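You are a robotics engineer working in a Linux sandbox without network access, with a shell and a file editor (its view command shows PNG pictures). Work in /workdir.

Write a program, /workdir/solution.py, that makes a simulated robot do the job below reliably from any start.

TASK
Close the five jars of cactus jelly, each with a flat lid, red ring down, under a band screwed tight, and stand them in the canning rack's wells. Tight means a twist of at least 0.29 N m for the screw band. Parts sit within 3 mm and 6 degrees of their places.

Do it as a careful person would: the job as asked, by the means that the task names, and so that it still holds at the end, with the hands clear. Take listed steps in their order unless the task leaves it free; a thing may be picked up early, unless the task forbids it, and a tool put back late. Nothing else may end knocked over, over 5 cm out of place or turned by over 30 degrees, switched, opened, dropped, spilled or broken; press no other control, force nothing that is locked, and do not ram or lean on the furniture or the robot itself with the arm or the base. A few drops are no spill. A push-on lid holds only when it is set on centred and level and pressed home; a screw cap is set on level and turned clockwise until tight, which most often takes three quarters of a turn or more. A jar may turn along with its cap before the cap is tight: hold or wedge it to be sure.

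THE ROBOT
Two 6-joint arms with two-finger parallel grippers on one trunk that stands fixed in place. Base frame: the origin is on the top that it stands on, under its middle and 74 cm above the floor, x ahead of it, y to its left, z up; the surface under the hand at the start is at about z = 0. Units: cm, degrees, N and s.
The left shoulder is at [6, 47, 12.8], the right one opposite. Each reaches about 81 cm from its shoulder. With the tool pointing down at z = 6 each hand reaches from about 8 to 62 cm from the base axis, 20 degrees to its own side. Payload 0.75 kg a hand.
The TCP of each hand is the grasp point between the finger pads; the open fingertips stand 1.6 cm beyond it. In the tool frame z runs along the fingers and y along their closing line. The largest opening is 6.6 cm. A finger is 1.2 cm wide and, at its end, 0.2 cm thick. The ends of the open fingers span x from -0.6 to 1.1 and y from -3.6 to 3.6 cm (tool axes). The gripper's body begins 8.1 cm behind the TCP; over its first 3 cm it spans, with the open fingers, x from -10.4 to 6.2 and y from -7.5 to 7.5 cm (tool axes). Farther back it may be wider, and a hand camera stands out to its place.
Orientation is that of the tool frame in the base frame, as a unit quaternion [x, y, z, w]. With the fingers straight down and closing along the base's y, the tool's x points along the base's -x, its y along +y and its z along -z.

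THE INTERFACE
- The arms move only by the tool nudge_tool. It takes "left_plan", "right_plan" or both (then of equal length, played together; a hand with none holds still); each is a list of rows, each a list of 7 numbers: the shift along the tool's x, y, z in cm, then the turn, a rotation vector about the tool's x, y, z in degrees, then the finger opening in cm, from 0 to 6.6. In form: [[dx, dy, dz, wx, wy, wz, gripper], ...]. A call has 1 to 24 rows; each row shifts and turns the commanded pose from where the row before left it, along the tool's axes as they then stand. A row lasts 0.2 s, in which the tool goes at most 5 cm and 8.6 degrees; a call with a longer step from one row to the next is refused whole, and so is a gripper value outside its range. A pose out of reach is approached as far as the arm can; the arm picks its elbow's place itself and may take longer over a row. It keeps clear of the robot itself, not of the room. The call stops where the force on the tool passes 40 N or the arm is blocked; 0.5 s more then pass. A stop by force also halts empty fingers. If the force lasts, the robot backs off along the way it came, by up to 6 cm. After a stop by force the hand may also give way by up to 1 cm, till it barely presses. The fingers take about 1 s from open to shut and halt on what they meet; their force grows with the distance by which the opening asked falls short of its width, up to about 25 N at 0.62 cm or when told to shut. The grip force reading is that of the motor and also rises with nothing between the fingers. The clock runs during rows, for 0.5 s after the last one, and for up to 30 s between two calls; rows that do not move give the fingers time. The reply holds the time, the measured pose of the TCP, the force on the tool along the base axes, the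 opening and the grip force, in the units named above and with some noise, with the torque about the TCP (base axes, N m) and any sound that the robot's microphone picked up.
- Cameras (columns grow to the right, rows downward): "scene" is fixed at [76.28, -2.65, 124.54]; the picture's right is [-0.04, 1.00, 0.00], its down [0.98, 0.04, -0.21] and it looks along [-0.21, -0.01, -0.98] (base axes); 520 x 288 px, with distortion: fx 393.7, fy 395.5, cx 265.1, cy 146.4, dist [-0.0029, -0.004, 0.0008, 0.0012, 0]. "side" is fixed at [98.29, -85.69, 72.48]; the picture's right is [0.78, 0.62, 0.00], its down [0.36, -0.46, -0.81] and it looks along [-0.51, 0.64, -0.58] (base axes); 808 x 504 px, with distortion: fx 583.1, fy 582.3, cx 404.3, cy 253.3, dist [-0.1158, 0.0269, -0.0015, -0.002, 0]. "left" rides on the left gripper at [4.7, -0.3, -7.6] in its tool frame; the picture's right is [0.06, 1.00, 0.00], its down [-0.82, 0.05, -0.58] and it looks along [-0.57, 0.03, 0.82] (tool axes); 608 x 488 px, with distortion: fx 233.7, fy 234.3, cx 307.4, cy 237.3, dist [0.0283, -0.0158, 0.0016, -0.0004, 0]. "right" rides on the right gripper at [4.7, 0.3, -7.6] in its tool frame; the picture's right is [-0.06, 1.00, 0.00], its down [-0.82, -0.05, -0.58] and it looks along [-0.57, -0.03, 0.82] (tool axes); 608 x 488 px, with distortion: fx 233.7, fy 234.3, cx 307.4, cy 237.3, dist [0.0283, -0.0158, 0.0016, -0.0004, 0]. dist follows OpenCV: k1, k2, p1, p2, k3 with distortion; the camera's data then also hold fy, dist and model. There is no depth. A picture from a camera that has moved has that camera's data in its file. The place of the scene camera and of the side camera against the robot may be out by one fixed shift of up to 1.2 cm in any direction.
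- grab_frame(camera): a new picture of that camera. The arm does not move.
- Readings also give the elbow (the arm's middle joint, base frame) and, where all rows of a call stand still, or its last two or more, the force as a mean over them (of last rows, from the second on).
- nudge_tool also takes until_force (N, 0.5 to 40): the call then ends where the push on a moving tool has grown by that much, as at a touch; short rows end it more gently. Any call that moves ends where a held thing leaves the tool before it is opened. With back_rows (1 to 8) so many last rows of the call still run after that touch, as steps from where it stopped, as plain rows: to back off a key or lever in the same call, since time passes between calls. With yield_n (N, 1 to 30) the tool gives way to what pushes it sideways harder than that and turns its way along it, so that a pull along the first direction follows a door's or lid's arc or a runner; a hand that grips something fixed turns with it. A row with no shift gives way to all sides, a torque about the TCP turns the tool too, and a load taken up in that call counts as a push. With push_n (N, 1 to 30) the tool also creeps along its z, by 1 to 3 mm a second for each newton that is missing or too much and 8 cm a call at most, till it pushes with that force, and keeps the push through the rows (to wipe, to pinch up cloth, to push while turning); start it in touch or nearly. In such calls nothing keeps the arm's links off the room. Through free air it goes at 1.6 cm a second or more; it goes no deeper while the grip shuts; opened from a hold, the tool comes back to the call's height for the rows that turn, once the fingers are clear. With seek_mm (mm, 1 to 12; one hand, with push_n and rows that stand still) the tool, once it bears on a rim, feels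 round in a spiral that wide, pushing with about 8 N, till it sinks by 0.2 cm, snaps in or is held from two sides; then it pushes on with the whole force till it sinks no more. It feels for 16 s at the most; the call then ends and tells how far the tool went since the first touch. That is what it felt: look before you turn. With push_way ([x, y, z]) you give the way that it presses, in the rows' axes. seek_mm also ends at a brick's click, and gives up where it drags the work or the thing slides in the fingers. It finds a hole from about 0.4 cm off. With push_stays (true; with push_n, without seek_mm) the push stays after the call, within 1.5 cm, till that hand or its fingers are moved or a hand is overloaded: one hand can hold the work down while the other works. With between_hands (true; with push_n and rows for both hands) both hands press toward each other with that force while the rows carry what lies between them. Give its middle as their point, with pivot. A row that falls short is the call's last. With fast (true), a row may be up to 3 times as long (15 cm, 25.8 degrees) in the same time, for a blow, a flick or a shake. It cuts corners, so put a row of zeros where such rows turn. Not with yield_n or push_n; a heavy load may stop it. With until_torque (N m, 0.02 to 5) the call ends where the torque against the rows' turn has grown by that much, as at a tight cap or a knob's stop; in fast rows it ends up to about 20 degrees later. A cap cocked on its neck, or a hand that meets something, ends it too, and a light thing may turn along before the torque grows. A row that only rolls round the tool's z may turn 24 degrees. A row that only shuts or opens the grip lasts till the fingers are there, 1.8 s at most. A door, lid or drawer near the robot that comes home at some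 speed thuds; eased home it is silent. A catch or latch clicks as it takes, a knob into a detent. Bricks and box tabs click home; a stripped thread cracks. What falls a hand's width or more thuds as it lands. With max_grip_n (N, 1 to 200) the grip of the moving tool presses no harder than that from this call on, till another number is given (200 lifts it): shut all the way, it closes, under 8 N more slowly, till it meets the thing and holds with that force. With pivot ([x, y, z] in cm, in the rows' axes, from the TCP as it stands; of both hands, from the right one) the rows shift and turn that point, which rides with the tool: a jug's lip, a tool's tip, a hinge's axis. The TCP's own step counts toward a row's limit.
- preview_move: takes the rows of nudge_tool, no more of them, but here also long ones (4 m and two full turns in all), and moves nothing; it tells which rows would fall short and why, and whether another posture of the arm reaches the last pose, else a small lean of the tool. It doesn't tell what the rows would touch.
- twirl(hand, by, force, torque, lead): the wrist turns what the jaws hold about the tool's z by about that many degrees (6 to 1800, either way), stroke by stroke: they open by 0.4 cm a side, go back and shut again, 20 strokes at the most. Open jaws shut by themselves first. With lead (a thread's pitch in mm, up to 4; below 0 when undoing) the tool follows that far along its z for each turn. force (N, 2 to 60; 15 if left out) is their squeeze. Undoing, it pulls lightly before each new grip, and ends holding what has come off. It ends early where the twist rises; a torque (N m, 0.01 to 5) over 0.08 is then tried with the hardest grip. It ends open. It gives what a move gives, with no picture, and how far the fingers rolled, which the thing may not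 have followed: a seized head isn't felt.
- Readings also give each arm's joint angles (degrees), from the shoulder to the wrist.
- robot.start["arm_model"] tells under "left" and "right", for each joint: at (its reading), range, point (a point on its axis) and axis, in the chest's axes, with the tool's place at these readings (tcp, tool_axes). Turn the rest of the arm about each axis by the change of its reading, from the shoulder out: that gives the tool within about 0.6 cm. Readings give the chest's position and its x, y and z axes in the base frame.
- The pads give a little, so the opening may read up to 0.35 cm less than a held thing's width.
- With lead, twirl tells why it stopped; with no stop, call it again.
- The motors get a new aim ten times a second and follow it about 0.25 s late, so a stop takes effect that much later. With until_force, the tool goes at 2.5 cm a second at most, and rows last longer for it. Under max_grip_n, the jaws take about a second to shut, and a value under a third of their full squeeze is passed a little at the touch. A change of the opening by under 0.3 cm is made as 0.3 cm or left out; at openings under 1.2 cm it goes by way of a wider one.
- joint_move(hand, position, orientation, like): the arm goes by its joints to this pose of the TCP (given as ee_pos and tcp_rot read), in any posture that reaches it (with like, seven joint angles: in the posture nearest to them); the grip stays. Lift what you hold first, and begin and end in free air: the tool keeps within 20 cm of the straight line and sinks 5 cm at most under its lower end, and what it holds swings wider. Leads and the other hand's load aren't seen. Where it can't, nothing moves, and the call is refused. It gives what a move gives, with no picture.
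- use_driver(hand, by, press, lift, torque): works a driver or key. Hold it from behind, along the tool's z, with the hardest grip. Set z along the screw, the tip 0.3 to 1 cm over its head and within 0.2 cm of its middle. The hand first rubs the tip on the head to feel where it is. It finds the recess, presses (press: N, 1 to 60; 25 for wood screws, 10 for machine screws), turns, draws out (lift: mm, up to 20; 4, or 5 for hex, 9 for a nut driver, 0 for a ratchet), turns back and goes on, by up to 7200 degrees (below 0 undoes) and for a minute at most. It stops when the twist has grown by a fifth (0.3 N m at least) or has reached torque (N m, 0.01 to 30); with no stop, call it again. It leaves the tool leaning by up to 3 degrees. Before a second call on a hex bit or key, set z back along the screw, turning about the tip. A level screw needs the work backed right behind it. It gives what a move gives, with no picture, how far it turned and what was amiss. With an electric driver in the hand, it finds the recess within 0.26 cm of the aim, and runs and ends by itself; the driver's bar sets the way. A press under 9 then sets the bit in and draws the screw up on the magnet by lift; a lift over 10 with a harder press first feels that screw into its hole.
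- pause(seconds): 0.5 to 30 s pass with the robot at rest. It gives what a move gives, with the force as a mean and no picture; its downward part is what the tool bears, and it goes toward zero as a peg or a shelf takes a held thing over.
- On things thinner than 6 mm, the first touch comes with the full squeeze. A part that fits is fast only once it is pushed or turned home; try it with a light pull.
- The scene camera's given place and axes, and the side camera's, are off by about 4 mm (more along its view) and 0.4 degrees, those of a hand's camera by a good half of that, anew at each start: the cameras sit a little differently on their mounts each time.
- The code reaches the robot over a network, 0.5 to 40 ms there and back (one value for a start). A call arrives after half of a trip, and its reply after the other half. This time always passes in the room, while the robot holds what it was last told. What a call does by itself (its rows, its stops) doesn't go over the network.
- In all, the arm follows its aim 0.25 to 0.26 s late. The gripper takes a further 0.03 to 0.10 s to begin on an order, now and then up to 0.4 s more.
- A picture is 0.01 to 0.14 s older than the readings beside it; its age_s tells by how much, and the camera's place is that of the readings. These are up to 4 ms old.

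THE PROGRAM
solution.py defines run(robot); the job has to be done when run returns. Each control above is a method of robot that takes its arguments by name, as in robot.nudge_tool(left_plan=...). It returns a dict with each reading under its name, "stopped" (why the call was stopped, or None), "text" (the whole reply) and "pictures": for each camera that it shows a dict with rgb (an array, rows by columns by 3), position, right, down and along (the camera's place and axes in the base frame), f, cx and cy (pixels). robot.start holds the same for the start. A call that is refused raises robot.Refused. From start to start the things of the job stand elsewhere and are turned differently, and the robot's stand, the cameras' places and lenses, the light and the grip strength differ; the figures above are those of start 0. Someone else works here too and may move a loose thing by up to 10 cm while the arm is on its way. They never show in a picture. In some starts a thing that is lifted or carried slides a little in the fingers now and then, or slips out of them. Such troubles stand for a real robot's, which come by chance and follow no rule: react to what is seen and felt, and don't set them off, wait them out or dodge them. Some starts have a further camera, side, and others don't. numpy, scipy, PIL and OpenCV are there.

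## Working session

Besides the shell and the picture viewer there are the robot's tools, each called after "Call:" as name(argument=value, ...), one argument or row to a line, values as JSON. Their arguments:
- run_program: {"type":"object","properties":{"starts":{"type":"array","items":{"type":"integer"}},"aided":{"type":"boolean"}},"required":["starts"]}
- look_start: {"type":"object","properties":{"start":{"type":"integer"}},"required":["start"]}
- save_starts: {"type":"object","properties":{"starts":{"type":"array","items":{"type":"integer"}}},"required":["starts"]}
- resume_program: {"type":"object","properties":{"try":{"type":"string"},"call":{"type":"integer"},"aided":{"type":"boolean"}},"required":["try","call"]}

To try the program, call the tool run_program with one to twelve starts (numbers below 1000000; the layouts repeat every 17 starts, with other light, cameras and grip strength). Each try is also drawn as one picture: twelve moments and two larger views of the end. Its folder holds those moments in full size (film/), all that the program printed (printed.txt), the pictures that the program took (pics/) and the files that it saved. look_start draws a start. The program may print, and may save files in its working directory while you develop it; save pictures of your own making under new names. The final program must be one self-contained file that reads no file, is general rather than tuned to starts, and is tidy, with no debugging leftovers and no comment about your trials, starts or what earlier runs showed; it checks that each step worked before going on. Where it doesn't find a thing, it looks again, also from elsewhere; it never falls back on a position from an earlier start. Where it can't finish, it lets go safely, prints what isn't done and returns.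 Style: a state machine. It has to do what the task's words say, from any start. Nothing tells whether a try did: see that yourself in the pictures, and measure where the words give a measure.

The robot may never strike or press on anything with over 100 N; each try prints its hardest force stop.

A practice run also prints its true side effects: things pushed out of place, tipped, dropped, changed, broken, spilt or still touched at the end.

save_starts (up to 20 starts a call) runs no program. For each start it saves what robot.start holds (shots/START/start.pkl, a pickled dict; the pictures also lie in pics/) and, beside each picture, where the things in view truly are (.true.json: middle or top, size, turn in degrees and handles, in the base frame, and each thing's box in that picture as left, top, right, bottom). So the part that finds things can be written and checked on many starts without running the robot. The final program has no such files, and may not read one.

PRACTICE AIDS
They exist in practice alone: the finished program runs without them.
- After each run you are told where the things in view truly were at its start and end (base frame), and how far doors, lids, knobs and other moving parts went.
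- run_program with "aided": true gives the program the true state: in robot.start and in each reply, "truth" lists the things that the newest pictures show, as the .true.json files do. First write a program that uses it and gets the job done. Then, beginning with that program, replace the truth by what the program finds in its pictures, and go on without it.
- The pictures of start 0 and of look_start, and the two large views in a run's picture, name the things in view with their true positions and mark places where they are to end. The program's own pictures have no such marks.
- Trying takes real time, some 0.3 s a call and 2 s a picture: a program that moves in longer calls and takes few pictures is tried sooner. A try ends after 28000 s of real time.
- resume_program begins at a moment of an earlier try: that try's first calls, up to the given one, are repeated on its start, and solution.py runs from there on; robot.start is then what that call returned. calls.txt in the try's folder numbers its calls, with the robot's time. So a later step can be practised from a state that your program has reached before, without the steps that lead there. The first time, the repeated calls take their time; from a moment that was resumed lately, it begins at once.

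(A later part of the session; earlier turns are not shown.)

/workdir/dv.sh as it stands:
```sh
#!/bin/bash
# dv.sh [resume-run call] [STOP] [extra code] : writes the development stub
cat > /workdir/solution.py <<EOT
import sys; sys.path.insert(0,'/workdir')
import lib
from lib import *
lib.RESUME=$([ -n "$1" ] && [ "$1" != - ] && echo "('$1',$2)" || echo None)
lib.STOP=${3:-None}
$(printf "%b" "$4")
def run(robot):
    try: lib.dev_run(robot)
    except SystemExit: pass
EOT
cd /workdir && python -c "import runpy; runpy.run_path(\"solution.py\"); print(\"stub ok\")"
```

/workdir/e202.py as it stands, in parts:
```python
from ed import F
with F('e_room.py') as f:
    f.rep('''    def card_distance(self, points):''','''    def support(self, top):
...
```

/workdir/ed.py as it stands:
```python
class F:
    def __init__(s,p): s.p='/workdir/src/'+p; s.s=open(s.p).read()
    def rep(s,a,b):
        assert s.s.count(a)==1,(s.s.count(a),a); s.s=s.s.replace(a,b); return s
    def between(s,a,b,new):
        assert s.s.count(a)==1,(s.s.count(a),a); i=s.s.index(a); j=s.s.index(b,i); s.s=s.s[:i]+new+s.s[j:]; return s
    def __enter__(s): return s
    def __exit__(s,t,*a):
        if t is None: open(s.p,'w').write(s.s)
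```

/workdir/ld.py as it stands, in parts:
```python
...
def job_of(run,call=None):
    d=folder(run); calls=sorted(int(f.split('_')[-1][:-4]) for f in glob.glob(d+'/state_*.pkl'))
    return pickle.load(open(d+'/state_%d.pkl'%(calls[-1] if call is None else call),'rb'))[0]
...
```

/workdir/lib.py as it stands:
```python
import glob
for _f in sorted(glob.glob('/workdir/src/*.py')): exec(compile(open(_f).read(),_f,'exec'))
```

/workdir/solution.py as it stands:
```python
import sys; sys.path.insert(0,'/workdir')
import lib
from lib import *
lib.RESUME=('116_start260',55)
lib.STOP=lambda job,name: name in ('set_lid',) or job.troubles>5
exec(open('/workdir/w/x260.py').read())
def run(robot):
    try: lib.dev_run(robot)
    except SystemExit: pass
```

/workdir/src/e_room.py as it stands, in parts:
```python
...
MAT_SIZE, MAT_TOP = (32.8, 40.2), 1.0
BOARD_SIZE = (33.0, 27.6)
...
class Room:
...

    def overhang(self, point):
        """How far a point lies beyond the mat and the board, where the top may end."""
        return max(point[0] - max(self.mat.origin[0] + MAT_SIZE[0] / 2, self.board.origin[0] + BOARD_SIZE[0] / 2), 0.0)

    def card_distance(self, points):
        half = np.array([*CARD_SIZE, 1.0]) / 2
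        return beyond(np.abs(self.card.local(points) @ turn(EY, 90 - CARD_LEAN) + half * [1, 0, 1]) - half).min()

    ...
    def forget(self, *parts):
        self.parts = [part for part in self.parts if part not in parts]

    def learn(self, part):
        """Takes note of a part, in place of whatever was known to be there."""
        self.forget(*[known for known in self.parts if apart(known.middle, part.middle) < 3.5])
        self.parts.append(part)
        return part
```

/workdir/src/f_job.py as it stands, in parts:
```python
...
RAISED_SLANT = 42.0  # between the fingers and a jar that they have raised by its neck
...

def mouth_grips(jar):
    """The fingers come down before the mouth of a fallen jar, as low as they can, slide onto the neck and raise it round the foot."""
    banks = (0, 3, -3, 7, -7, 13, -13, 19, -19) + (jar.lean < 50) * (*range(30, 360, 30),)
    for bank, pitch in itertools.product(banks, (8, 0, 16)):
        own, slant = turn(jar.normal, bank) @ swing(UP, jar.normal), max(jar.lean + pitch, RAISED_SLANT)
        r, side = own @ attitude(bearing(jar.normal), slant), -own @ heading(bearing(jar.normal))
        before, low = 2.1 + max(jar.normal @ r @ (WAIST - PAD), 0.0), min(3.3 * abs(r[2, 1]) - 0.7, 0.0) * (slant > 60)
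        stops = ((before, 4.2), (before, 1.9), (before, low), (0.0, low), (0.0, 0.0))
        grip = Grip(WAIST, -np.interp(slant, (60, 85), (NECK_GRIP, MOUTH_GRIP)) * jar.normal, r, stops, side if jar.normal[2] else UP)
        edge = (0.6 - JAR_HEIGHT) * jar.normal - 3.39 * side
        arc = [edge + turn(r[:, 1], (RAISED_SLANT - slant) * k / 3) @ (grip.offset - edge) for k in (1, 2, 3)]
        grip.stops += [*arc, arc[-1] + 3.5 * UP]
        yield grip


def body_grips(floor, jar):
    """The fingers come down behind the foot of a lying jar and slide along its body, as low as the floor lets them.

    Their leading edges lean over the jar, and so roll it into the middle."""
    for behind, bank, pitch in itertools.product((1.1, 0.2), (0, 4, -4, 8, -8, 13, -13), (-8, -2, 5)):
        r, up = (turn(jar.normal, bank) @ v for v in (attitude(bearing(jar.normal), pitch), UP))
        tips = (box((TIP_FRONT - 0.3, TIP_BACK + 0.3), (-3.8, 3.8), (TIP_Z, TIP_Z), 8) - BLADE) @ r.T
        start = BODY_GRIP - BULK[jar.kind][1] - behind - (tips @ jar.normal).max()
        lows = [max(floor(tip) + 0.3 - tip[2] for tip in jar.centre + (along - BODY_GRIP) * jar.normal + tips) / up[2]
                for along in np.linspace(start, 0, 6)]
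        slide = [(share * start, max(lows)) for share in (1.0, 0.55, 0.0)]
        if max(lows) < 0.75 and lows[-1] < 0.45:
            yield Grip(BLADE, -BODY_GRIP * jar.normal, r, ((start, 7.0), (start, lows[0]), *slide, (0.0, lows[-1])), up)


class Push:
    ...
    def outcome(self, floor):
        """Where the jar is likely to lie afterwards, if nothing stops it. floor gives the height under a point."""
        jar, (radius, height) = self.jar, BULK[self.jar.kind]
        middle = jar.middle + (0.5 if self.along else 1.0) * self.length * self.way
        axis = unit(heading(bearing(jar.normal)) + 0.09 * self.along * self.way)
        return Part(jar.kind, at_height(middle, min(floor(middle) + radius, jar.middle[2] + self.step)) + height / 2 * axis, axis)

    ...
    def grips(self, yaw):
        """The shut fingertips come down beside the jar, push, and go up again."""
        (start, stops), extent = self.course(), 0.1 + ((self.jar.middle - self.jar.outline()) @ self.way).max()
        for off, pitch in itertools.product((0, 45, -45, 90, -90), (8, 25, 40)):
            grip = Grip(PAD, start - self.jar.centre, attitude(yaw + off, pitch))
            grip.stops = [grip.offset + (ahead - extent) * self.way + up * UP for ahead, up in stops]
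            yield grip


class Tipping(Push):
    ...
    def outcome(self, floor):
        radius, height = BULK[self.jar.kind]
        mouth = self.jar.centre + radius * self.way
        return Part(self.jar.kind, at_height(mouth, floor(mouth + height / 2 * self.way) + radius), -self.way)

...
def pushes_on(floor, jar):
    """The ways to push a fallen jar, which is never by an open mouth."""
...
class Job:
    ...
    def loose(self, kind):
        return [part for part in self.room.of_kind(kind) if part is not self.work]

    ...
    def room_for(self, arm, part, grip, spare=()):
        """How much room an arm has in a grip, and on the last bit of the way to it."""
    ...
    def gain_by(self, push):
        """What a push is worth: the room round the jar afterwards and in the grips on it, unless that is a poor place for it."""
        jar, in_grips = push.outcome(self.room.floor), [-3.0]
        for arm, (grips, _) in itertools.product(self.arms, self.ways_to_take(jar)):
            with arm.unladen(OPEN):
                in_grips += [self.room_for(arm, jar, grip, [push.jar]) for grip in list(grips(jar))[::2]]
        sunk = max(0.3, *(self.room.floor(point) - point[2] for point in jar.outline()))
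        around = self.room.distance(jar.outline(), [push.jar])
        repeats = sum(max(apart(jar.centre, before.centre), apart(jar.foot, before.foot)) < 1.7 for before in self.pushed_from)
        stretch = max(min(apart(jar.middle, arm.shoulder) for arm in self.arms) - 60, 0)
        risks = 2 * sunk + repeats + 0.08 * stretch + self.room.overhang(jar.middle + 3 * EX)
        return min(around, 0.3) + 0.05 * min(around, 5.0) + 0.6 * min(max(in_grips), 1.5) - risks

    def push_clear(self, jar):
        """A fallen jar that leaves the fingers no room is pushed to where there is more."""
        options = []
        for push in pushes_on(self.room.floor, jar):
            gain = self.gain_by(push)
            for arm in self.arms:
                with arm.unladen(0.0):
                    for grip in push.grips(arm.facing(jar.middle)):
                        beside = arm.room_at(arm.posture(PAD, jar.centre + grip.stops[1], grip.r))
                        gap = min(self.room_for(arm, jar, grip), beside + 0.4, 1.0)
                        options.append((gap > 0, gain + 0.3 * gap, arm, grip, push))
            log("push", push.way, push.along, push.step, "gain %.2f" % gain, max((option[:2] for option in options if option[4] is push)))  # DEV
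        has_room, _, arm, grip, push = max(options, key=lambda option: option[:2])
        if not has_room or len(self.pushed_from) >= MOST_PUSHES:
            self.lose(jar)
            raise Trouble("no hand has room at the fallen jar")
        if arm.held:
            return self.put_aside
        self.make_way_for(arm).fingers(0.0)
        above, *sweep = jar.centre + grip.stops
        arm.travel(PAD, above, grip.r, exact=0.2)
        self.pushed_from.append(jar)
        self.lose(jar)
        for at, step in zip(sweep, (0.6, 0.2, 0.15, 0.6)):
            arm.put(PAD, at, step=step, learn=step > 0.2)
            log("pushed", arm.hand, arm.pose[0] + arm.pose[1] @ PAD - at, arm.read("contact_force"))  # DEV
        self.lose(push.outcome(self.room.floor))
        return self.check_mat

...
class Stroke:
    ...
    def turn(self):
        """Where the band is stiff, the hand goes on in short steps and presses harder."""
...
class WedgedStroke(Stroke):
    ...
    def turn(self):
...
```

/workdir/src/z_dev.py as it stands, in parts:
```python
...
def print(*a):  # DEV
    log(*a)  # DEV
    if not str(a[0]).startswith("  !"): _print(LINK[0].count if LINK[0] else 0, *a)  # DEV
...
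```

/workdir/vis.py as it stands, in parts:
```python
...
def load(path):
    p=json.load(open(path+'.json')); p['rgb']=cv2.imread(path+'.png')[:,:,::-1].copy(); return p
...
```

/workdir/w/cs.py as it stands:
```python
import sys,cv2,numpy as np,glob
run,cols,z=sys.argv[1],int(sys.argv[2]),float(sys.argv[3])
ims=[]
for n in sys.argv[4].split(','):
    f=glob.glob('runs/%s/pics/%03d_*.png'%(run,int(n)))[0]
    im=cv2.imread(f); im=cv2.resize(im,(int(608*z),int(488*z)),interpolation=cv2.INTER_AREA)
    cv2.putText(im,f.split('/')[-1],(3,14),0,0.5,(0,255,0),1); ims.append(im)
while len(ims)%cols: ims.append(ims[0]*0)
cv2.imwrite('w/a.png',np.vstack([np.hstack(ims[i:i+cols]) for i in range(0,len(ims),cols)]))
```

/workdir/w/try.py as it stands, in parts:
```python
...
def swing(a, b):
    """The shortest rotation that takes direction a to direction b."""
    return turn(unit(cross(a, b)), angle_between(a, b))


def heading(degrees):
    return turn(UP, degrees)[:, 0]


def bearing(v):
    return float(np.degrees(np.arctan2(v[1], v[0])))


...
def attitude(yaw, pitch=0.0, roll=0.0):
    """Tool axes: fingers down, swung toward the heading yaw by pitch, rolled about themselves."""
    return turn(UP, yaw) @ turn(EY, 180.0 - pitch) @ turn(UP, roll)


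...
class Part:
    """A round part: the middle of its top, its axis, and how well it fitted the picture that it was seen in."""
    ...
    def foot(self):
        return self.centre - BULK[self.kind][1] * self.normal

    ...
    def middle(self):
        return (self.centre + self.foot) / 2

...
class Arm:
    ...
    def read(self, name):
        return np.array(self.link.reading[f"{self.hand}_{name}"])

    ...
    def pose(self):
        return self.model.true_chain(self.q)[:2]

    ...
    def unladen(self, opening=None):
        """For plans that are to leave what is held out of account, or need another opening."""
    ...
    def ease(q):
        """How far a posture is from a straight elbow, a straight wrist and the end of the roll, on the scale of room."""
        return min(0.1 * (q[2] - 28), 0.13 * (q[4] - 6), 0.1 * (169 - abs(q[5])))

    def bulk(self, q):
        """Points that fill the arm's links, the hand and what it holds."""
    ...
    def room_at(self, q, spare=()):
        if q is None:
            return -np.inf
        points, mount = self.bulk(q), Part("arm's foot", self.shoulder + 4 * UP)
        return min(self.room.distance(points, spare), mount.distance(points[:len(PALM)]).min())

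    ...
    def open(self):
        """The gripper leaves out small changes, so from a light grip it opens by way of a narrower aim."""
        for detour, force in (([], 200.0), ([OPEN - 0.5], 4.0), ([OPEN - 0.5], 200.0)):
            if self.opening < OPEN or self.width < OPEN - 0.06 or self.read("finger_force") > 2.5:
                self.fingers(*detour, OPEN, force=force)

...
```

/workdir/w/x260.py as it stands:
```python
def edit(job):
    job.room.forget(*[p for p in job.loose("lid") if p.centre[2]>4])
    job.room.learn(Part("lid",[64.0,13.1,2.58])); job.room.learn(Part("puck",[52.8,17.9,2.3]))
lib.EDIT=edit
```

View /workdir/runs/122_start260/film.png

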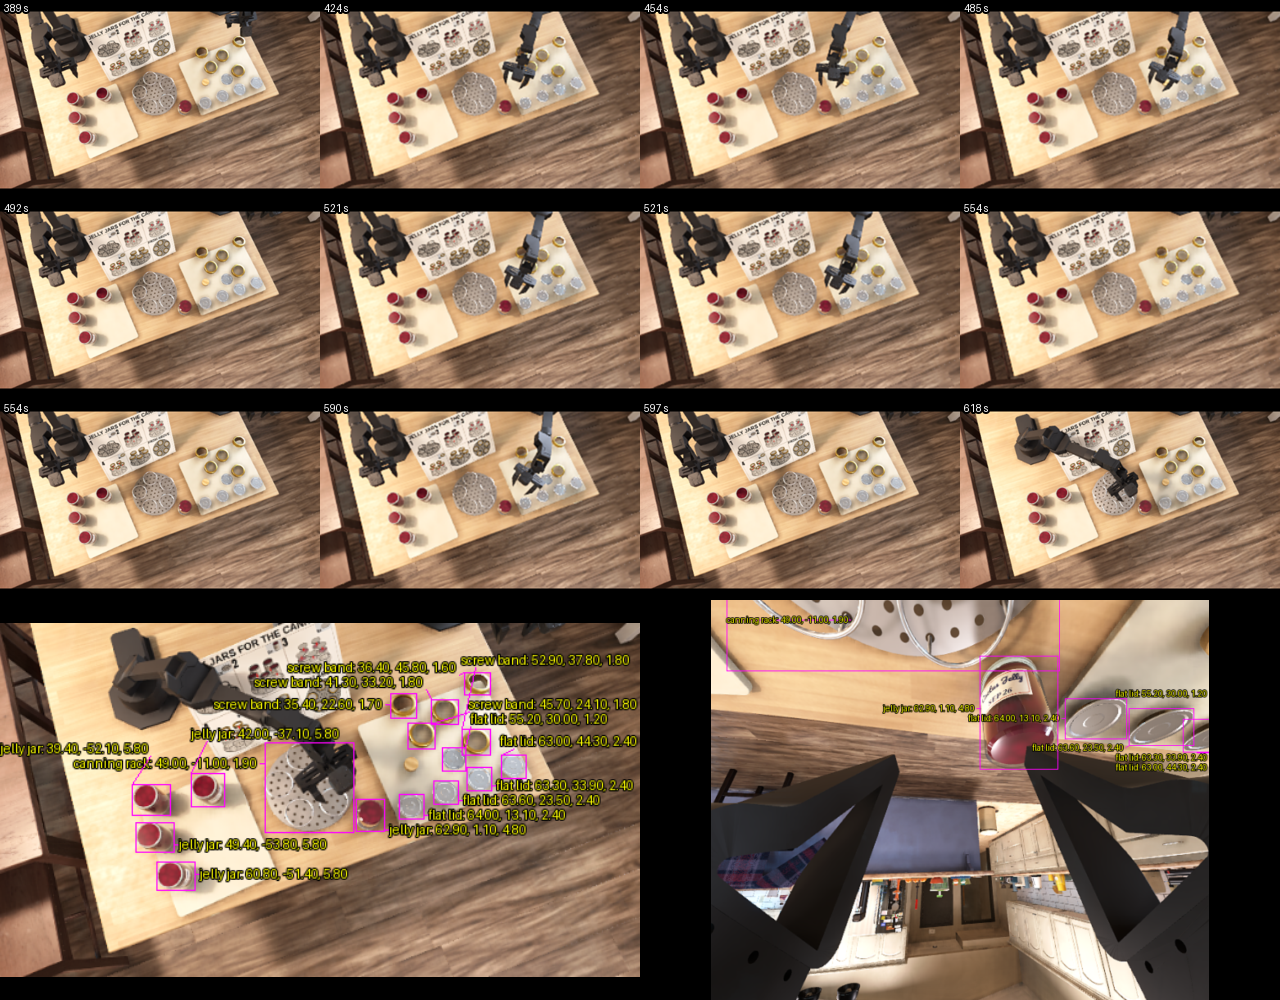

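```bash
cd /workdir && sed -n 330,470p src/c_arm.py; ./dv.sh - - "lambda job,name: name=='push_clear'" "lib.COLD=(260,[55,-4,6],True)"
```

```text
    def stages(self, q0, q1, step):
        """Into how many steps of this length the move between two postures falls."""
        (p0, r0), (p1, r1) = self.model.true_chain(q0)[:2], self.model.true_chain(q1)[:2]
        spin = max(size(to_vector(r0.T @ r1)), np.abs(q1 - q0).max())
        return int(np.ceil(max(size(p1 - p0) / step, spin / (1.8 * step))))

    def between(self, a, b):
        return np.linspace(a, b, self.stages(a, b, 2.5) + 1)

    def detour(self, start, goal, spare):
        """A level way round what stands between two postures, nearer to the shoulder or farther out; None if there is none."""
        least, ways = min(LOW_BERTH, self.room_at(start, spare), self.room_at(goal, spare)) - 0.05, [(0.0, [start])]
        for q in np.linspace(start, goal, int(self.stages(start, goal, 9.0)) + 2)[1:]:
            (p, r), reached = self.model.true_chain(q)[:2], []
            stops = [goal] if np.allclose(q, goal) else [
                self.posture(PAD, p + r @ PAD - pull * heading(self.facing(p)), turn(UP, off) @ r, q)
                for pull, off in itertools.product(range(-9, 25, 3), (0, 22, -22))]
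            for stop in stops:
                if stop is not None and self.ease(stop) > 0.3 and self.room_at(stop, spare) > least:
                    options = sorted(((cost + size(stop - way[-1]) ** 2, way) for cost, way in ways), key=lambda option: option[0])
                    free = ((cost, [*way, stop]) for cost, way in options[:6]
                            if all(self.room_at(on, spare) > least for on in self.between(way[-1], stop)[1:-1]))
                    reached += itertools.islice(free, 1)
            ways = reached
            if not ways:
                return None
        return ways[0][1]

    def route(self, start, goal, spare):
        """The lowest way between two postures that has room, as the postures at its corners. Glass goes round rather than over."""
        routes = []
        for level, around in [(0.0, False), (4.0, False), (6.2, False), *[(6.2, True)] * bool(self.load),
                              *((level, False) for level in (9.0, 12.2, 13.2, 17.0, 22.0, 29.0))]:
            ends = [self.raised(start, level), self.raised(goal, level)]
            corners = [start, *(around and self.detour(*ends, spare) or ends), goal]
            gaps = np.array([self.room_at(q, spare) for a, b in zip(corners, corners[1:]) for q in self.between(a, b)])
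            steps = 0.3 * np.arange(len(gaps)) - 0.3
            wanted = np.minimum(LOW_BERTH - 0.1 if self.load else BERTH, np.minimum(gaps[0] + steps, gaps[-1] + steps[::-1]) - 0.1 * around)
            routes.append((np.min(gaps - wanted), corners))
            if routes[-1][0] >= 0:
                break
        spare_room, corners = max(routes, key=lambda route: route[0])
        if self.load: log("route", level, around, len(corners), "%.2f" % spare_room)  # DEV
        if spare_room < 0: print("  ! tight route", self.hand, round(spare_room, 2))  # DEV
        if spare_room < -BERTH:
            raise NoWay(f"there is no free way for the {self.hand} arm")
        return corners

    def travel(self, point, at, r, spare=(), exact=None):
        """Takes a point of the tool to a place, round what is in the way, starting and stopping gently."""
        goal = self.posture(point, at, r)
        if goal is None:
            raise Trouble(f"the {self.hand} hand does not reach {at.round()}")
        if self.astray:
            self.astray = False
            self.link.call("joint_move", hand=self.hand, position=self.read("ee_pos").tolist(),
                           orientation=self.read("tcp_rot").tolist(), like=self.read("joint angles").tolist())
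            self.restart()
        corners = self.route(self.q, goal, spare)
        for a, b in zip(corners, corners[1:]):
            count = self.stages(a, b, 2.0 if self.load else 3.5)
            stops = np.linspace(a, b, int(np.ceil(count / 19)) + 1)
            for first, last in zip(stops, stops[1:]):
                speeds = np.r_[0.3, 0.7, np.ones(int(np.ceil(count / (len(stops) - 1))) - 1), 0.6, 0.25]
                self.track(first + np.outer(np.cumsum(speeds) / speeds.sum(), last - first))
        self.aim, self.anchor = (at - r @ point, r), point
        if exact:
            self.settle(point, exact)

    def try_view(self, place, distance, pitch, roll=0.0, yaw=0.0, study_fingers=False):
        """A picture of a place from this distance; the hand leans and turns otherwise where it must."""
        aside = np.copysign(0.5 * distance + 1.5, -self.held.centre[1] - 1) if self.held else 0.0
        point = np.array([4.7 - 0.14 * distance, aside, 0.99 * distance - 7.6])
        for off, more in itertools.product((0, 20, -20), (0, 7, 14, -7, 21, 28, -14, 35, 42, -21)):
            r = attitude(self.facing(place) + yaw + off, pitch + more, roll)
            if self.room_at(self.posture(point, place, r)) > 0.5 * BERTH:
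                with suppress(NoWay):
                    self.travel(point, place, r)
                    shot = self.look(study_fingers)
                    if self.held:
                        shot.hide(self.carried.outline(), 4)
                    return shot

    def view(self, place, *pose, **options):
        shot = self.try_view(place, *pose, **options)
        if not shot:
            raise Trouble(f"the {self.hand} camera gets no view of {place.round()}")
        return shot

    def park(self):
        """Draws the hand back above the arm's own side of the top."""
        at = at_height(self.shoulder, 24.0) + 30.0 * EX
        if size(self.pose[0] - at) > 5:
            self.travel(PAD, at, attitude(0.0, 15.0))

    def fingers(self, *openings, force=200.0):
        self.opening = openings[-1]
        self.play([[0, 0, 0, 0, 0, 0, opening] for opening in openings], max_grip_n=force)
        return self.width

    def open(self):
        """The gripper leaves out small changes, so from a light grip it opens by way of a narrower aim."""
        for detour, force in (([], 200.0), ([OPEN - 0.5], 4.0), ([OPEN - 0.5], 200.0)):
            if self.opening < OPEN or self.width < OPEN - 0.06 or self.read("finger_force") > 2.5:
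                self.fingers(*detour, OPEN, force=force)

    def let_go(self, opening=OPEN):
        self.held, self.load = None, 0.0
        if opening < OPEN:
            self.fingers(opening)
        else:
            self.open()

    def withdraw(self):
        """Lifts the hand off whatever it was at."""
        p, r = self.aim = self.pose
        if not self.held:
            self.let_go(OPEN if self.opening > 3 else 2.6)
        if p[2] < 15 or self.room_at(self.q) < 1:
            ways = [[(p + r @ WAIST + 4.5 * UP, turn(r[:, 1], -more) @ r)] for more in (0, 5, 10)]
            way = max(ways, key=lambda way: min(self.room_along(WAIST, way, [self.room.rack, *self.room.parts]), 0.8))
            with suppress(Trouble):
                self.put(WAIST, *way[0], step=0.7, learn=False)

    def release(self):
        """The last resort: what is held is lowered till it touches, and let go."""
        with suppress(Trouble):
            if self.held:
                down = 2.0 * self.pose[1][2]
                self.play([[*-down, 0, 0, 0, self.opening]] * int(self.pose[0][2] / 2), until_force=15.0)
        with suppress(Trouble):
            self.let_go(OPEN if self.opening > 3 else 2.6)
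            self.play([[0, 0, -2.0, 0, 0, 0, self.opening]] * 3)

    def look(self, study_fingers=False):
        """A picture of the hand camera, placed in the true frame."""
        shot = Shot(self.link.call("grab_frame", camera=self.hand)["pictures"][self.hand])
        p, r = self.model.chain(self.q)[:2]
        shot.move(-r.T @ p, r.T)
        shot.q = self.q
stub ok
```

Call:
resume_program(
  try="114_start260",
  call=112,
  aided=true,
)

```text
start 260: the program ran to its end; ended at 315 s after 57 calls; force stops 0; side effects: none; picture: runs/123_start260/film.png
truly, at the start (base frame, cm): canning rack middle [48.9, -11.1, 1.9], turned 87.0 degrees; jelly jar middle [49.4, -53.8, 5.8], turned -8.0 degrees; flat lid middle [64.0, 13.1, 2.4], turned 92.0 degrees; jelly jar middle [60.7, -30.5, 5.8], turned 121.0 degrees; flat lid middle [63.6, 23.5, 2.4], turned 92.0 degrees; jelly jar middle [60.8, -51.4, 5.8], turned 140.0 degrees; flat lid middle [63.3, 33.9, 2.4], turned 92.0 degrees; jelly jar middle [39.4, -52.1, 5.8], turned -86.0 degrees; flat lid middle [63.0, 44.3, 2.4], turned 92.0 degrees; jelly jar middle [42.0, -37.1, 5.8], turned 132.0 degrees; flat lid middle [52.8, 17.9, 2.4], turned 92.0 degrees; screw band middle [39.4, 10.7, 1.8], turned -171.0 degrees; screw band middle [35.4, 22.6, 1.7], turned -179.0 degrees; screw band middle [41.3, 33.2, 1.8], turned 92.0 degrees; screw band middle [36.4, 45.8, 1.6], turned -128.0 degrees; screw band middle [52.9, 37.8, 1.8], turned 75.0 degrees
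truly, at the end (base frame, cm): canning rack middle [48.9, -11.0, 1.9], turned 88.0 degrees; jelly jar middle [49.4, -53.8, 5.8], turned -8.0 degrees; flat lid middle [64.0, 13.1, 2.4], turned 92.0 degrees; jelly jar middle [56.0, -4.9, 6.6], turned 149.0 degrees; flat lid middle [63.6, 23.5, 2.4], turned 92.0 degrees; jelly jar middle [60.8, -51.4, 5.8], turned 140.0 degrees; flat lid middle [63.3, 33.9, 2.4], turned 92.0 degrees; jelly jar middle [39.4, -52.1, 5.8], turned -86.0 degrees; flat lid middle [63.0, 44.3, 2.4], turned 92.0 degrees; jelly jar middle [42.0, -37.1, 5.8], turned 132.0 degrees; flat lid middle [55.2, 30.0, 1.2], turned 131.0 degrees; screw band middle [45.7, 24.1, 1.8], turned -154.0 degrees; screw band middle [35.4, 22.6, 1.7], turned -179.0 degrees; screw band middle [41.3, 33.2, 1.8], turned 92.0 degrees; screw band middle [36.4, 45.8, 1.6], turned -128.0 degrees; screw band middle [52.9, 37.8, 1.8], turned 75.0 degrees
```

```bash
cd /workdir && cat > w/t125.py <<'E'
import sys; sys.path.insert(0,'/workdir')
from ld import *
job=job_of('122_start260',100); a=job.right
print(a.q, a.room_at(a.q), job.room.card_distance(a.bulk(a.q)), a.ease(a.q), a.read('contact_force'), a.pose[0], a.aim[0])
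pts=a.bulk(a.q); d=np.array([job.room.card_distance(p[None]) for p in pts]); k=d.argmin(); print(k,len(pts),len(UPPER_ARM),len(FOREARM),pts[k])
print(job.room.card.origin, job.room.card.yaw, job_of('116_start260',1).room.card.origin, job_of('116_start260',1).room.card.yaw)
import json
print([t for t in json.load(open('shots/260/pics/000_scene.true.json'))['things'] if 'leaf' in t['name'] or 'card' in t['name']])
E
python w/t125.py
```

```text
[ 43.82  46.19  35.49 -16.27  70.2   33.01] 1.4458599235669454 1.4458599235669454 0.7486847369371404 [-13.5 -14.2  -3.9] [56.54 -6.18 16.65] [56.48 -6.11 16.39]
319 518 143 104 [ 17.9  -34.32  27.64]
[ 31.45 -11.65   0.  ] 6.0 [ 31.6  -11.55   0.  ] 5.625
[]
```

```bash
cd /workdir; cut -c1-170 runs/123_start260/log.txt | tail -14; ls runs/123_start260/*.pkl; tail -1 runs/123_start260/calls.txt; cat t107.py | head -30; python w/cs.py 123_start260 2 1 $(ls runs/123_start260/pics | grep "t.png" | sort -n | tail -2 | awk -F_ '{printf "%d,", $1}' | sed 's/,$//')
```

```text
27 calibrated left 51 [ 0.3   0.21  0.18  0.38 -0.01 -1.83  0.13  0.11  0.38 -0.08  0.1  -0.28  0.03 -0.49  0.03] [0.29 0.4  0.41 0.41 0.32] 4 31.5
51 calibrated right 29 [-0.38 -0.19  0.33  0.89  0.83 -2.56  0.18  0.01  0.18 -0.01  0.07 -0.   -0.23 -0.13 -0.05] [0.36 0.26 0.21 0.09 0.12] 3 33.0
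53 rack [ 48.7 -11.    0. ] [np.float64(33.14710534821344), np.float64(33.28179315059316)]
53 == choose_station t 301 real 229
53 station [40.27 11.6   1.  ] 15
53 plan [('0.19', 1, 'l', 44), ('0.18', 4, 'r', 44), ('0.19', 1, 'l', 44), ('0.19', 3, 'r', 32), ('0.19', 1, 'l', 44), ('0.31', 0, 'r', 44), ('0.28', 2, 'l', 54), ('0.55'
53 == next_step t 301 real 234
53 == find_work t 301 real 234
55 look right [56.  -4.9  4. ] None
55 found lying jar [56.41 -0.7   8.76] lean 68.7 q 0.68 1.00 | true [56.0, -4.9, 6.6] d [-0.25 -0.23  0.41] tilt 69
55 == next_step t 309 real 242
55 == stand_up t 309 real 242
57 lying lying jar [56.41 -0.66  8.81] lean 67.9 q 0.67 1.00 | true [56.0, -4.9, 6.6] d [-0.2  -0.17  0.4 ] tilt 69
57 == push_clear t 315 real 247
runs/123_start260/shots.pkl
runs/123_start260/state_2.pkl
runs/123_start260/state_53.pkl
runs/123_start260/state_55.pkl
runs/123_start260/state_57.pkl
169 314.8 s grab_frame
from ld import *
import lib,time
lib.log=lambda *a: print('     ',*a)
class Stop(Exception): pass
def mw(arm): print('   -> arm',arm.hand); raise Stop
for call in (563,578,591,604,616,628,641,653):
    job=job_of('109_start253',call); job.room.forget(job.work); R=job.room
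    jar=job.loose('lying closed jar')[0]; t=time.time()
    print(call,'middle',jar.middle.round(1),'bearing',round(bearing(jar.normal))); best=-9
    for arm in job.arms:
        with arm.unladen(OPEN):
            G=list(body_grips(R.floor,jar)); al=[job.room_for(arm,jar,g) for g in G]
            print('   ',arm.hand,len(G),np.round(max(al,default=-9),1)); best=max([best]+al)
    if best<=0:
        job.pushed_from=[]; job.make_way_for=mw
        try: job.push_clear(jar)
        except Stop: pass
    print('   time %.1f'%(time.time()-t))
```

View /workdir/w/a.png

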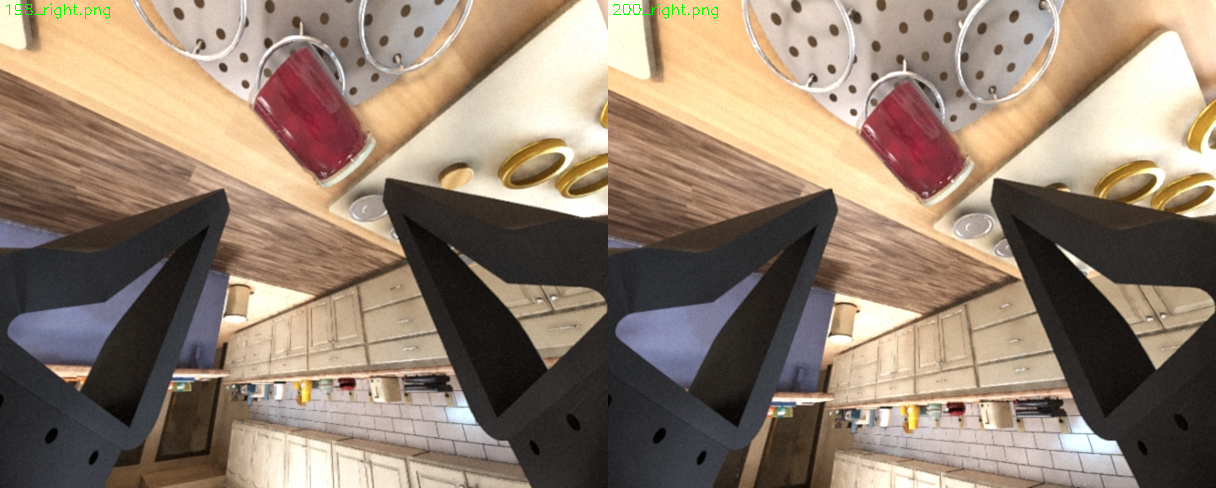

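```bash
cd /workdir && cat > w/t126.py <<'E'
import sys; sys.path.insert(0,'/workdir')
from ld import *
import lib,inspect,re
job=job_of('123_start260',57); R=job.room; jar=job.loose('lying jar')[0]; print(jar.centre,jar.normal,jar.lean,bearing(jar.normal))
src=open('src/f_job.py').read(); body=src[src.index('def mouth_grips'):src.index('def body_grips')]
body=re.sub(r'    banks = .*\n','',body).replace('def mouth_grips(jar)','def mg(jar,banks,pitches)').replace('(8, 0, 16)','pitches')
exec(body,lib.__dict__)
for arm in job.arms:
    print(arm.hand)
    with arm.unladen(OPEN):
        for bank in (-180,-150,-120,-90,-70,-55,-42,-30,-19,0,19,30,42,55,70,90,120,150):
            G=list(lib.mg(jar,[bank],(-20,-10,0,8,16,26)))
            print('  ',bank,np.array([job.room_for(arm,jar,g) for g in G]))
lib.log=lambda *a: print('     ',*a)
class Stop(Exception): pass
def mw(arm): print('   -> arm',arm.hand); raise Stop
job.make_way_for=mw
try: job.push_clear(jar)
except Stop: pass
E
python w/t126.py
```

```text
[56.41 -0.66  8.81] [0.13 0.92 0.38] 67.85901742546181 82.17580308379758
left
   -180 [-inf -inf -inf -inf -inf -inf]
   -150 [-0.48  -inf  -inf  -inf  -inf  -inf]
   -120 [-inf -inf -inf -inf -inf -inf]
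   -90 [-inf -inf -inf -inf -inf -inf]
   -70 [-inf -inf -inf -inf -inf -inf]
   -55 [1.62 1.67 1.56 0.6  0.39 -inf]
   -42 [1.13 0.4  -inf -inf -inf -inf]
   -30 [-inf -inf -inf -inf -inf -inf]
   -19 [-inf -inf -inf -inf -inf -inf]
   0 [-inf -inf -inf -inf -inf -inf]
   19 [-inf -inf -inf -inf -inf -inf]
   30 [-inf -inf -inf -inf -inf -inf]
   42 [-inf -inf -inf -inf -inf -inf]
   55 [-inf -inf -inf -inf -inf -inf]
   70 [-inf -inf -inf -inf -inf -inf]
   90 [-inf -inf -inf -inf -inf -inf]
   120 [-inf -inf -inf -inf -inf -inf]
   150 [-inf -inf -inf -inf -inf -inf]
right
   -180 [-inf -inf -inf -inf -inf -inf]
   -150 [-inf -inf -inf -inf -inf -inf]
   -120 [-inf -inf -inf -inf -inf -inf]
   -90 [-inf -inf -inf -inf -inf -inf]
   -70 [ -inf  -inf  -inf -2.49 -2.48 -2.47]
   -55 [ -inf  -inf  -inf -2.48 -2.47 -1.73]
   -42 [ -inf  -inf  -inf  -inf -2.49 -0.36]
   -30 [ -inf  -inf  -inf  -inf  -inf -1.86]
   -19 [-inf -inf -inf -inf -inf -inf]
   0 [-inf -inf -inf -inf -inf -inf]
   19 [-inf -inf -inf -inf -inf -inf]
   30 [-inf -inf -inf -inf -inf -inf]
   42 [-inf -inf -inf -inf -inf -inf]
   55 [-inf -inf -inf -inf -inf -inf]
   70 [-inf -inf -inf -inf -inf -inf]
   90 [-inf -inf -inf -inf -inf -inf]
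   120 [-inf -inf -inf -inf -inf -inf]
   150 [-inf -inf -inf -inf -inf -inf]
      push [-0.99  0.14  0.  ] 0.0 0.0 gain -4.56 (True, -4.371242490373537)
      push [-0.99  0.14  0.  ] 3.7 0.0 gain -4.63 (False, -5.074427538696895)
      push [-0.99  0.14  0.  ] -3.7 0.0 gain -4.63 (np.True_, np.float64(-4.508854364031394))
      push [ 0.99 -0.14  0.  ] 0.0 0.0 gain -4.83 (True, -4.530726643496962)
      push [ 0.99 -0.14  0.  ] 3.7 0.0 gain -4.76 (True, -4.462180307453509)
      push [ 0.99 -0.14  0.  ] -3.7 0.0 gain -4.76 (True, -4.462180307453511)
      push [0.14 0.99 0.  ] 0.0 0.0 gain -4.95 (True, np.float64(-4.806624502705154))
   -> arm right
```

```bash
cd /workdir && python - <<'E'
from ed import F
with F('f_job.py') as f:
    f.between('''    """The fingers come down before the mouth of a fallen jar''','''        before, low = 2.1''','''    """The fingers come down before the mouth of a fallen jar, as low as they can, slide onto the neck and raise it round the foot.

    A jar that is propped up can also be reached from the side, or along its axis."""
    ways = list(itertools.product((0, 3, -3, 7, -7, 13, -13, 19, -19), (8, 0, 16)))
    if jar.lean < 78:
        ways += itertools.product(sorted(range(-165, 181, 15), key=abs), (0, -13, -26, 12))
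    for bank, slant in dict.fromkeys((bank, max(jar.lean + pitch, RAISED_SLANT)) for bank, pitch in ways):
        own = turn(jar.normal, bank) @ swing(UP, jar.normal)
        r, side = own @ attitude(bearing(jar.normal), slant), -own @ heading(bearing(jar.normal))
        if abs(bank) > 20 and jar.centre[2] + ((PALM - WAIST) @ r[2]).min() < WELL_HEIGHT:
            continue
''')
    f.rep("itertools.product((0, 45, -45, 90, -90), (8, 25, 40)):","(*itertools.product((0, 45, -45, 90, -90), (8, 25, 40)), (0, 55), (0, 68)):")
E
sed -n 57,80p src/f_job.py; cat > w/t127.py <<'E'
import sys; sys.path.insert(0,'/workdir')
from ld import *
import lib,time
job=job_of('123_start260',57); R=job.room; jar=job.loose('lying jar')[0]
for arm in job.arms:
    t=time.time()
    with arm.unladen(OPEN):
        G=list(mouth_grips(jar)); al=np.array([job.room_for(arm,jar,g) for g in G]); print(arm.hand,len(G),al[al>-1],time.time()-t)
job=job_of('122_start260',59); R=job.room; jar=job.loose('lying jar')[0] if job.loose('lying jar') else Part('lying jar',[62.9,1.1,0],-UP)
R.forget(job.work); R.learn(jar)
lib.log=lambda *a: print('     ',*a) if a[-1][0] or a[-1][1]>-20 else None
class Stop(Exception): pass
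def mw(arm): print('   -> arm',arm.hand); raise Stop
job.make_way_for=mw
try: job.push_clear(jar)
except (Stop,Trouble) as e: print(repr(e))
E
python w/t127.py; ./dv.sh 123_start260 55 "lambda job,name: name in ('set_lid',) or job.troubles>3"
```

```text
def mouth_grips(jar):
    """The fingers come down before the mouth of a fallen jar, as low as they can, slide onto the neck and raise it round the foot.

    A jar that is propped up can also be reached from the side, or along its axis."""
    ways = list(itertools.product((0, 3, -3, 7, -7, 13, -13, 19, -19), (8, 0, 16)))
    if jar.lean < 78:
        ways += itertools.product(sorted(range(-165, 181, 15), key=abs), (0, -13, -26, 12))
    for bank, slant in dict.fromkeys((bank, max(jar.lean + pitch, RAISED_SLANT)) for bank, pitch in ways):
        own = turn(jar.normal, bank) @ swing(UP, jar.normal)
        r, side = own @ attitude(bearing(jar.normal), slant), -own @ heading(bearing(jar.normal))
        if abs(bank) > 20 and jar.centre[2] + ((PALM - WAIST) @ r[2]).min() < WELL_HEIGHT:
            continue
        before, low = 2.1 + max(jar.normal @ r @ (WAIST - PAD), 0.0), min(3.3 * abs(r[2, 1]) - 0.7, 0.0) * (slant > 60)
        stops = ((before, 4.2), (before, 1.9), (before, low), (0.0, low), (0.0, 0.0))
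        grip = Grip(WAIST, -np.interp(slant, (60, 85), (NECK_GRIP, MOUTH_GRIP)) * jar.normal, r, stops, side if jar.normal[2] else UP)
        edge = (0.6 - JAR_HEIGHT) * jar.normal - 3.39 * side
        arc = [edge + turn(r[:, 1], (RAISED_SLANT - slant) * k / 3) @ (grip.offset - edge) for k in (1, 2, 3)]
        grip.stops += [*arc, arc[-1] + 3.5 * UP]
        yield grip


def body_grips(floor, jar):
    """The fingers come down behind the foot of a lying jar and slide along its body, as low as the floor lets them.
left 72 [0.38 1.3  1.62 1.32 1.37 1.37 0.68] 0.8241221904754639
right 72 [] 0.5941147804260254
      push [0.97 0.26 0.  ] 0.0 0.0 gain -7.04 (np.True_, np.float64(-6.927521941357898))
      push [0.87 0.5  0.  ] 0.0 0.0 gain -6.15 (True, np.float64(-5.850576331548329))
      push [0.71 0.71 0.  ] 0.0 0.0 gain -4.78 (True, np.float64(-4.483527178086046))
      push [0.5  0.87 0.  ] 0.0 0.0 gain -4.59 (True, np.float64(-4.2914989782941175))
      push [0.26 0.97 0.  ] 0.0 0.0 gain -2.91 (True, -2.835950196611662)
      push [-0.26  0.97  0.  ] 0.0 0.0 gain -2.63 (False, -3.3093377428613886)
      push [-0.5   0.87  0.  ] 0.0 0.0 gain -3.91 (False, np.float64(-4.605490265793866))
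      push [-0.71  0.71  0.  ] 0.0 0.0 gain -3.76 (False, np.float64(-4.132706179573685))
      push [-0.87 -0.5   0.  ] 0.0 0.0 gain -4.80 (np.True_, np.float64(-4.682874006982195))
      push [-0.71 -0.71  0.  ] 0.0 0.0 gain -4.70 (True, -4.403192588547443)
      push [-0.5  -0.87  0.  ] 0.0 0.0 gain -4.83 (True, -4.534021988217519)
      push [-0.26 -0.97  0.  ] 0.0 0.0 gain -5.87 (np.True_, np.float64(-5.574883642430549))
      push [-0. -1.  0.] 0.0 0.0 gain -3.42 (np.True_, np.float64(-3.3090157121103303))
      push [ 0.5  -0.87  0.  ] 0.0 0.0 gain -3.06 (False, -3.779077793582511)
      push [ 0.71 -0.71  0.  ] 0.0 0.0 gain -4.78 (False, np.float64(-5.291298283275186))
      push [ 0.87 -0.5   0.  ] 0.0 0.0 gain -6.18 (False, np.float64(-6.563070488344566))
   -> arm left
Stop()
stub ok
```

```bash
cd /workdir && python - <<'E'
from ed import F
with F('f_job.py') as f:
    f.rep('''        risks = 2 * sunk + repeats + 0.08 * stretch + self.room.overhang(jar.middle + 3 * EX)
        return min(around, 0.3) + 0.05 * min(around, 5.0) + 0.6 * min(max(in_grips), 1.5) - risks''','''        return min(around, 0.3) + 0.05 * min(around, 5.0) + 0.6 * min(max(in_grips), 1.5) - 2 * sunk - repeats - 0.08 * stretch''')
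    f.rep('''        """A fallen jar that leaves the fingers no room is pushed to where there is more."""
        options = []
        for push in pushes_on(self.room.floor, jar):
            gain''','''        """A fallen jar that leaves the fingers no room is pushed to where there is more, but never toward the brink."""
        options = [(False, 0.0, None, None, None)]
        for push in pushes_on(self.room.floor, jar):
            if self.room.overhang(push.outcome(self.room.floor)) > self.room.overhang(jar):
                continue
            gain''')
with F('e_room.py') as f:
    f.between('''    def overhang(self, point):''','''    def card_distance''','''    def overhang(self, part):
        """How far a part reaches beyond the mat and the board, where the top may end."""
        brink = max(self.mat.origin[0] + MAT_SIZE[0] / 2, self.board.origin[0] + BOARD_SIZE[0] / 2)
        return max(part.middle[0] + BULK[part.kind][0] - brink, 0.0)

''')
E
./dv.sh 123_start260 55 "lambda job,name: name in ('set_lid',) or job.troubles>3"
```

```text
stub ok
```

Call:
resume_program(
  try="123_start260",
  call=167,
  aided=true,
)

```text
start 260: the program ran to its end; ended at 385 s after 55 calls; force stops 0; side effects: cj lid0 is still touched; picture: runs/124_start260/film.png
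truly, at the start (base frame, cm): canning rack middle [48.9, -11.1, 1.9], turned 87.0 degrees; jelly jar middle [49.4, -53.8, 5.8], turned -8.0 degrees; flat lid middle [64.0, 13.1, 2.4], turned 92.0 degrees; jelly jar middle [60.7, -30.5, 5.8], turned 121.0 degrees; flat lid middle [63.6, 23.5, 2.4], turned 92.0 degrees; jelly jar middle [60.8, -51.4, 5.8], turned 140.0 degrees; flat lid middle [63.3, 33.9, 2.4], turned 92.0 degrees; jelly jar middle [39.4, -52.1, 5.8], turned -86.0 degrees; flat lid middle [63.0, 44.3, 2.4], turned 92.0 degrees; jelly jar middle [42.0, -37.1, 5.8], turned 132.0 degrees; flat lid middle [52.8, 17.9, 2.4], turned 92.0 degrees; screw band middle [39.4, 10.7, 1.8], turned -171.0 degrees; screw band middle [35.4, 22.6, 1.7], turned -179.0 degrees; screw band middle [41.3, 33.2, 1.8], turned 92.0 degrees; screw band middle [36.4, 45.8, 1.6], turned -128.0 degrees; screw band middle [52.9, 37.8, 1.8], turned 75.0 degrees
truly, at the end (base frame, cm): canning rack middle [48.9, -11.1, 1.9], turned 88.0 degrees; jelly jar middle [49.4, -53.8, 5.8], turned -8.0 degrees; flat lid middle [64.0, 13.0, 5.3], turned 92.0 degrees; jelly jar middle [40.3, 11.7, 5.8], turned 48.0 degrees; flat lid middle [63.6, 23.5, 2.4], turned 92.0 degrees; jelly jar middle [60.8, -51.4, 5.8], turned 140.0 degrees; flat lid middle [63.3, 33.9, 2.4], turned 92.0 degrees; jelly jar middle [39.4, -52.1, 5.8], turned -86.0 degrees; flat lid middle [63.0, 44.3, 2.4], turned 92.0 degrees; jelly jar middle [42.0, -37.1, 5.8], turned 132.0 degrees; flat lid middle [55.2, 30.0, 1.2], turned 131.0 degrees; screw band middle [45.7, 24.1, 1.8], turned -154.0 degrees; screw band middle [35.4, 22.6, 1.7], turned -179.0 degrees; screw band middle [41.3, 33.2, 1.8], turned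 92.0 degrees; screw band middle [36.4, 45.8, 1.6], turned -128.0 degrees; screw band middle [52.9, 37.8, 1.8], turned 75.0 degrees
```

```bash
cd /workdir; cut -c1-190 runs/124_start260/log.txt | head -40
```

```text
55 == stand_up t 309 real 68
57 lying lying jar [56.39 -0.69  8.82] lean 67.9 q 0.66 1.00 | true [56.0, -4.9, 6.6] d [-0.23 -0.19  0.42] tilt 69
57 == raise_by_neck t 311 real 71
61 lying lying jar [56.38 -0.65  8.42] lean 68.3 q 0.45 1.00 | true [56.0, -4.9, 6.6] d [-0.23 -0.17  0.05] tilt 69
61 grip [-29.46 -33.64 -25.82] 1.5933996311546326
68 at [-0.04  0.02 -0.05] [-2.5  1.6 -1.7] [38.48 43.77 58.38 19.6  36.54 83.3 ]
74 at [0.18 0.02 0.25] [ 3.  -3.2  1.5] [37.25 46.76 54.84 20.49 36.93 81.8 ]
75 at [ 0.07  0.06 -0.27] [-11.9  10.2  -0.4] [39.73 51.14 49.87 17.83 36.25 85.82]
76 at [ 0.01 -0.01 -0.01] [-8.6  7.4 -3. ] [39.71 51.27 49.   17.94 37.42 86.22]
78 w 6.24 5.7 [0.01 0.03 0.01]
79 w 6.24 5.7 [0.02 0.04 0.01]
80 w 6.24 5.5 [ 0.02  0.05 -0.  ]
83 hold jar q 0.52 0.54 moved [ 0.12 -0.12 -0.08] 1.2 w 6.19 26.1 ahead/up [0.64 1.74] True
83 hold jar [56.27 -0.93 11.54] lean 66.9 q 0.52 0.54 | true [55.8, -5.1, 9.8] d [-0.21 -0.2  -0.14] tilt 67
83 == bring_jar t 344 real 98
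83 route 6.2 False 4 0.30
88 hold jar q 0.36 0.56 moved [ 0.11 -0.1   0.11] 0.8 w 6.19 26.4 ahead/up [-1.37  1.94] True
88 hold jar q 0.36 0.56 moved [ 0.11 -0.1   0.11] 0.8 w 6.19 26.4 ahead/up [-1.37  1.94] True
96 == next_step t 368 real 125
96 == inspect_station t 368 real 125
98 work shows jar off 0.04 rise 0.15 lean 0.6
98 top jar [40.26 11.64 10.75] lean 0.6 q 0.97 1.00 | true [40.3, 11.7, 5.8] d [-0.08 -0.08  0.15] tilt 0
98 == take_lid t 371 real 128
100 examine lid [63.85 12.86  2.56] lean 0.9 q 0.58 1.00 | true [64.0, 13.1, 2.4] d [-0.14 -0.24 -0.02] tilt 0
107 at [-0.2   0.1   0.01] [14.5 -8.4 -2.7]
110 hold lid q 0.29 0.78 moved [ 0.13 -0.1   0.07] 0.5 w 6.26 7.5 ahead/up [-1.2   1.31] True
110 hold lid q 0.28 0.79 moved [ 0.14 -0.12  0.06] 0.5 w 6.26 7.5 ahead/up [-1.19  1.3 ] True
110 hold lid q 0.26 0.68 moved [-0.29 -0.09  1.15] 16.4 w 6.26 7.5 ahead/up [-1.57  2.39] False
110 hold lid [64.06 12.7   5.56] lean 0.9 q 0.29 0.78 | true [64.0, 13.0, 5.3] d [ 0.06 -0.3   0.08] tilt 0
110 == set_lid t 385 real 142
```

```bash
cd /workdir && ./dv.sh 116_start260 55 "lambda job,name: name in ('inspect_station',) or job.troubles>2" "exec(open('/workdir/w/x260.py').read())"
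```

```text
stub ok
```

Call:
resume_program(
  try="116_start260",
  call=194,
  aided=true,
)

```text
start 260: the program ran to its end; ended at 855 s after 191 calls; force stops 0; side effects: cj jar1 broken; picture: runs/125_start260/film.png
truly, at the start (base frame, cm): canning rack middle [48.9, -11.1, 1.9], turned 87.0 degrees; jelly jar middle [49.4, -53.8, 5.8], turned -8.0 degrees; flat lid middle [64.0, 13.1, 2.4], turned 92.0 degrees; jelly jar middle [60.7, -30.5, 5.8], turned 121.0 degrees; flat lid middle [63.6, 23.5, 2.4], turned 92.0 degrees; jelly jar middle [60.8, -51.4, 5.8], turned 140.0 degrees; flat lid middle [63.3, 33.9, 2.4], turned 92.0 degrees; jelly jar middle [39.4, -52.1, 5.8], turned -86.0 degrees; flat lid middle [63.0, 44.3, 2.4], turned 92.0 degrees; jelly jar middle [42.0, -37.1, 5.8], turned 132.0 degrees; flat lid middle [52.8, 17.9, 2.4], turned 92.0 degrees; screw band middle [39.4, 10.7, 1.8], turned -171.0 degrees; screw band middle [35.4, 22.6, 1.7], turned -179.0 degrees; screw band middle [41.3, 33.2, 1.8], turned 92.0 degrees; screw band middle [36.4, 45.8, 1.6], turned -128.0 degrees; screw band middle [52.9, 37.8, 1.8], turned 75.0 degrees
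truly, at the end (base frame, cm): canning rack middle [49.0, -11.0, 1.9], turned 88.0 degrees; jelly jar middle [49.4, -53.8, 5.8], turned -8.0 degrees; flat lid middle [60.9, 16.7, 1.7], turned 88.0 degrees; jelly jar middle [1288.1, -1498.0, -6076.0], turned -98.0 degrees; flat lid middle [63.6, 23.5, 2.4], turned 92.0 degrees; jelly jar middle [60.8, -51.4, 5.8], turned 140.0 degrees; flat lid middle [63.3, 33.9, 2.4], turned 92.0 degrees; jelly jar middle [39.4, -52.1, 5.8], turned -86.0 degrees; flat lid middle [63.0, 44.3, 2.4], turned 92.0 degrees; jelly jar middle [42.0, -37.1, 5.8], turned 132.0 degrees; flat lid middle [55.2, 30.0, 1.2], turned 131.0 degrees; screw band middle [45.7, 24.1, 1.8], turned -154.0 degrees; screw band middle [35.4, 22.6, 1.7], turned -179.0 degrees; screw band middle [41.3, 33.2, 1.8], turned 92.0 degrees; screw band middle [36.4, 45.8, 1.6], turned -128.0 degrees; screw band middle [52.9, 37.8, 1.8], turned 75.0 degrees
154 Trouble: the jar in work is not found
203 Trouble: the jar in work is not found
246 Trouble: the jar in work is not found
```

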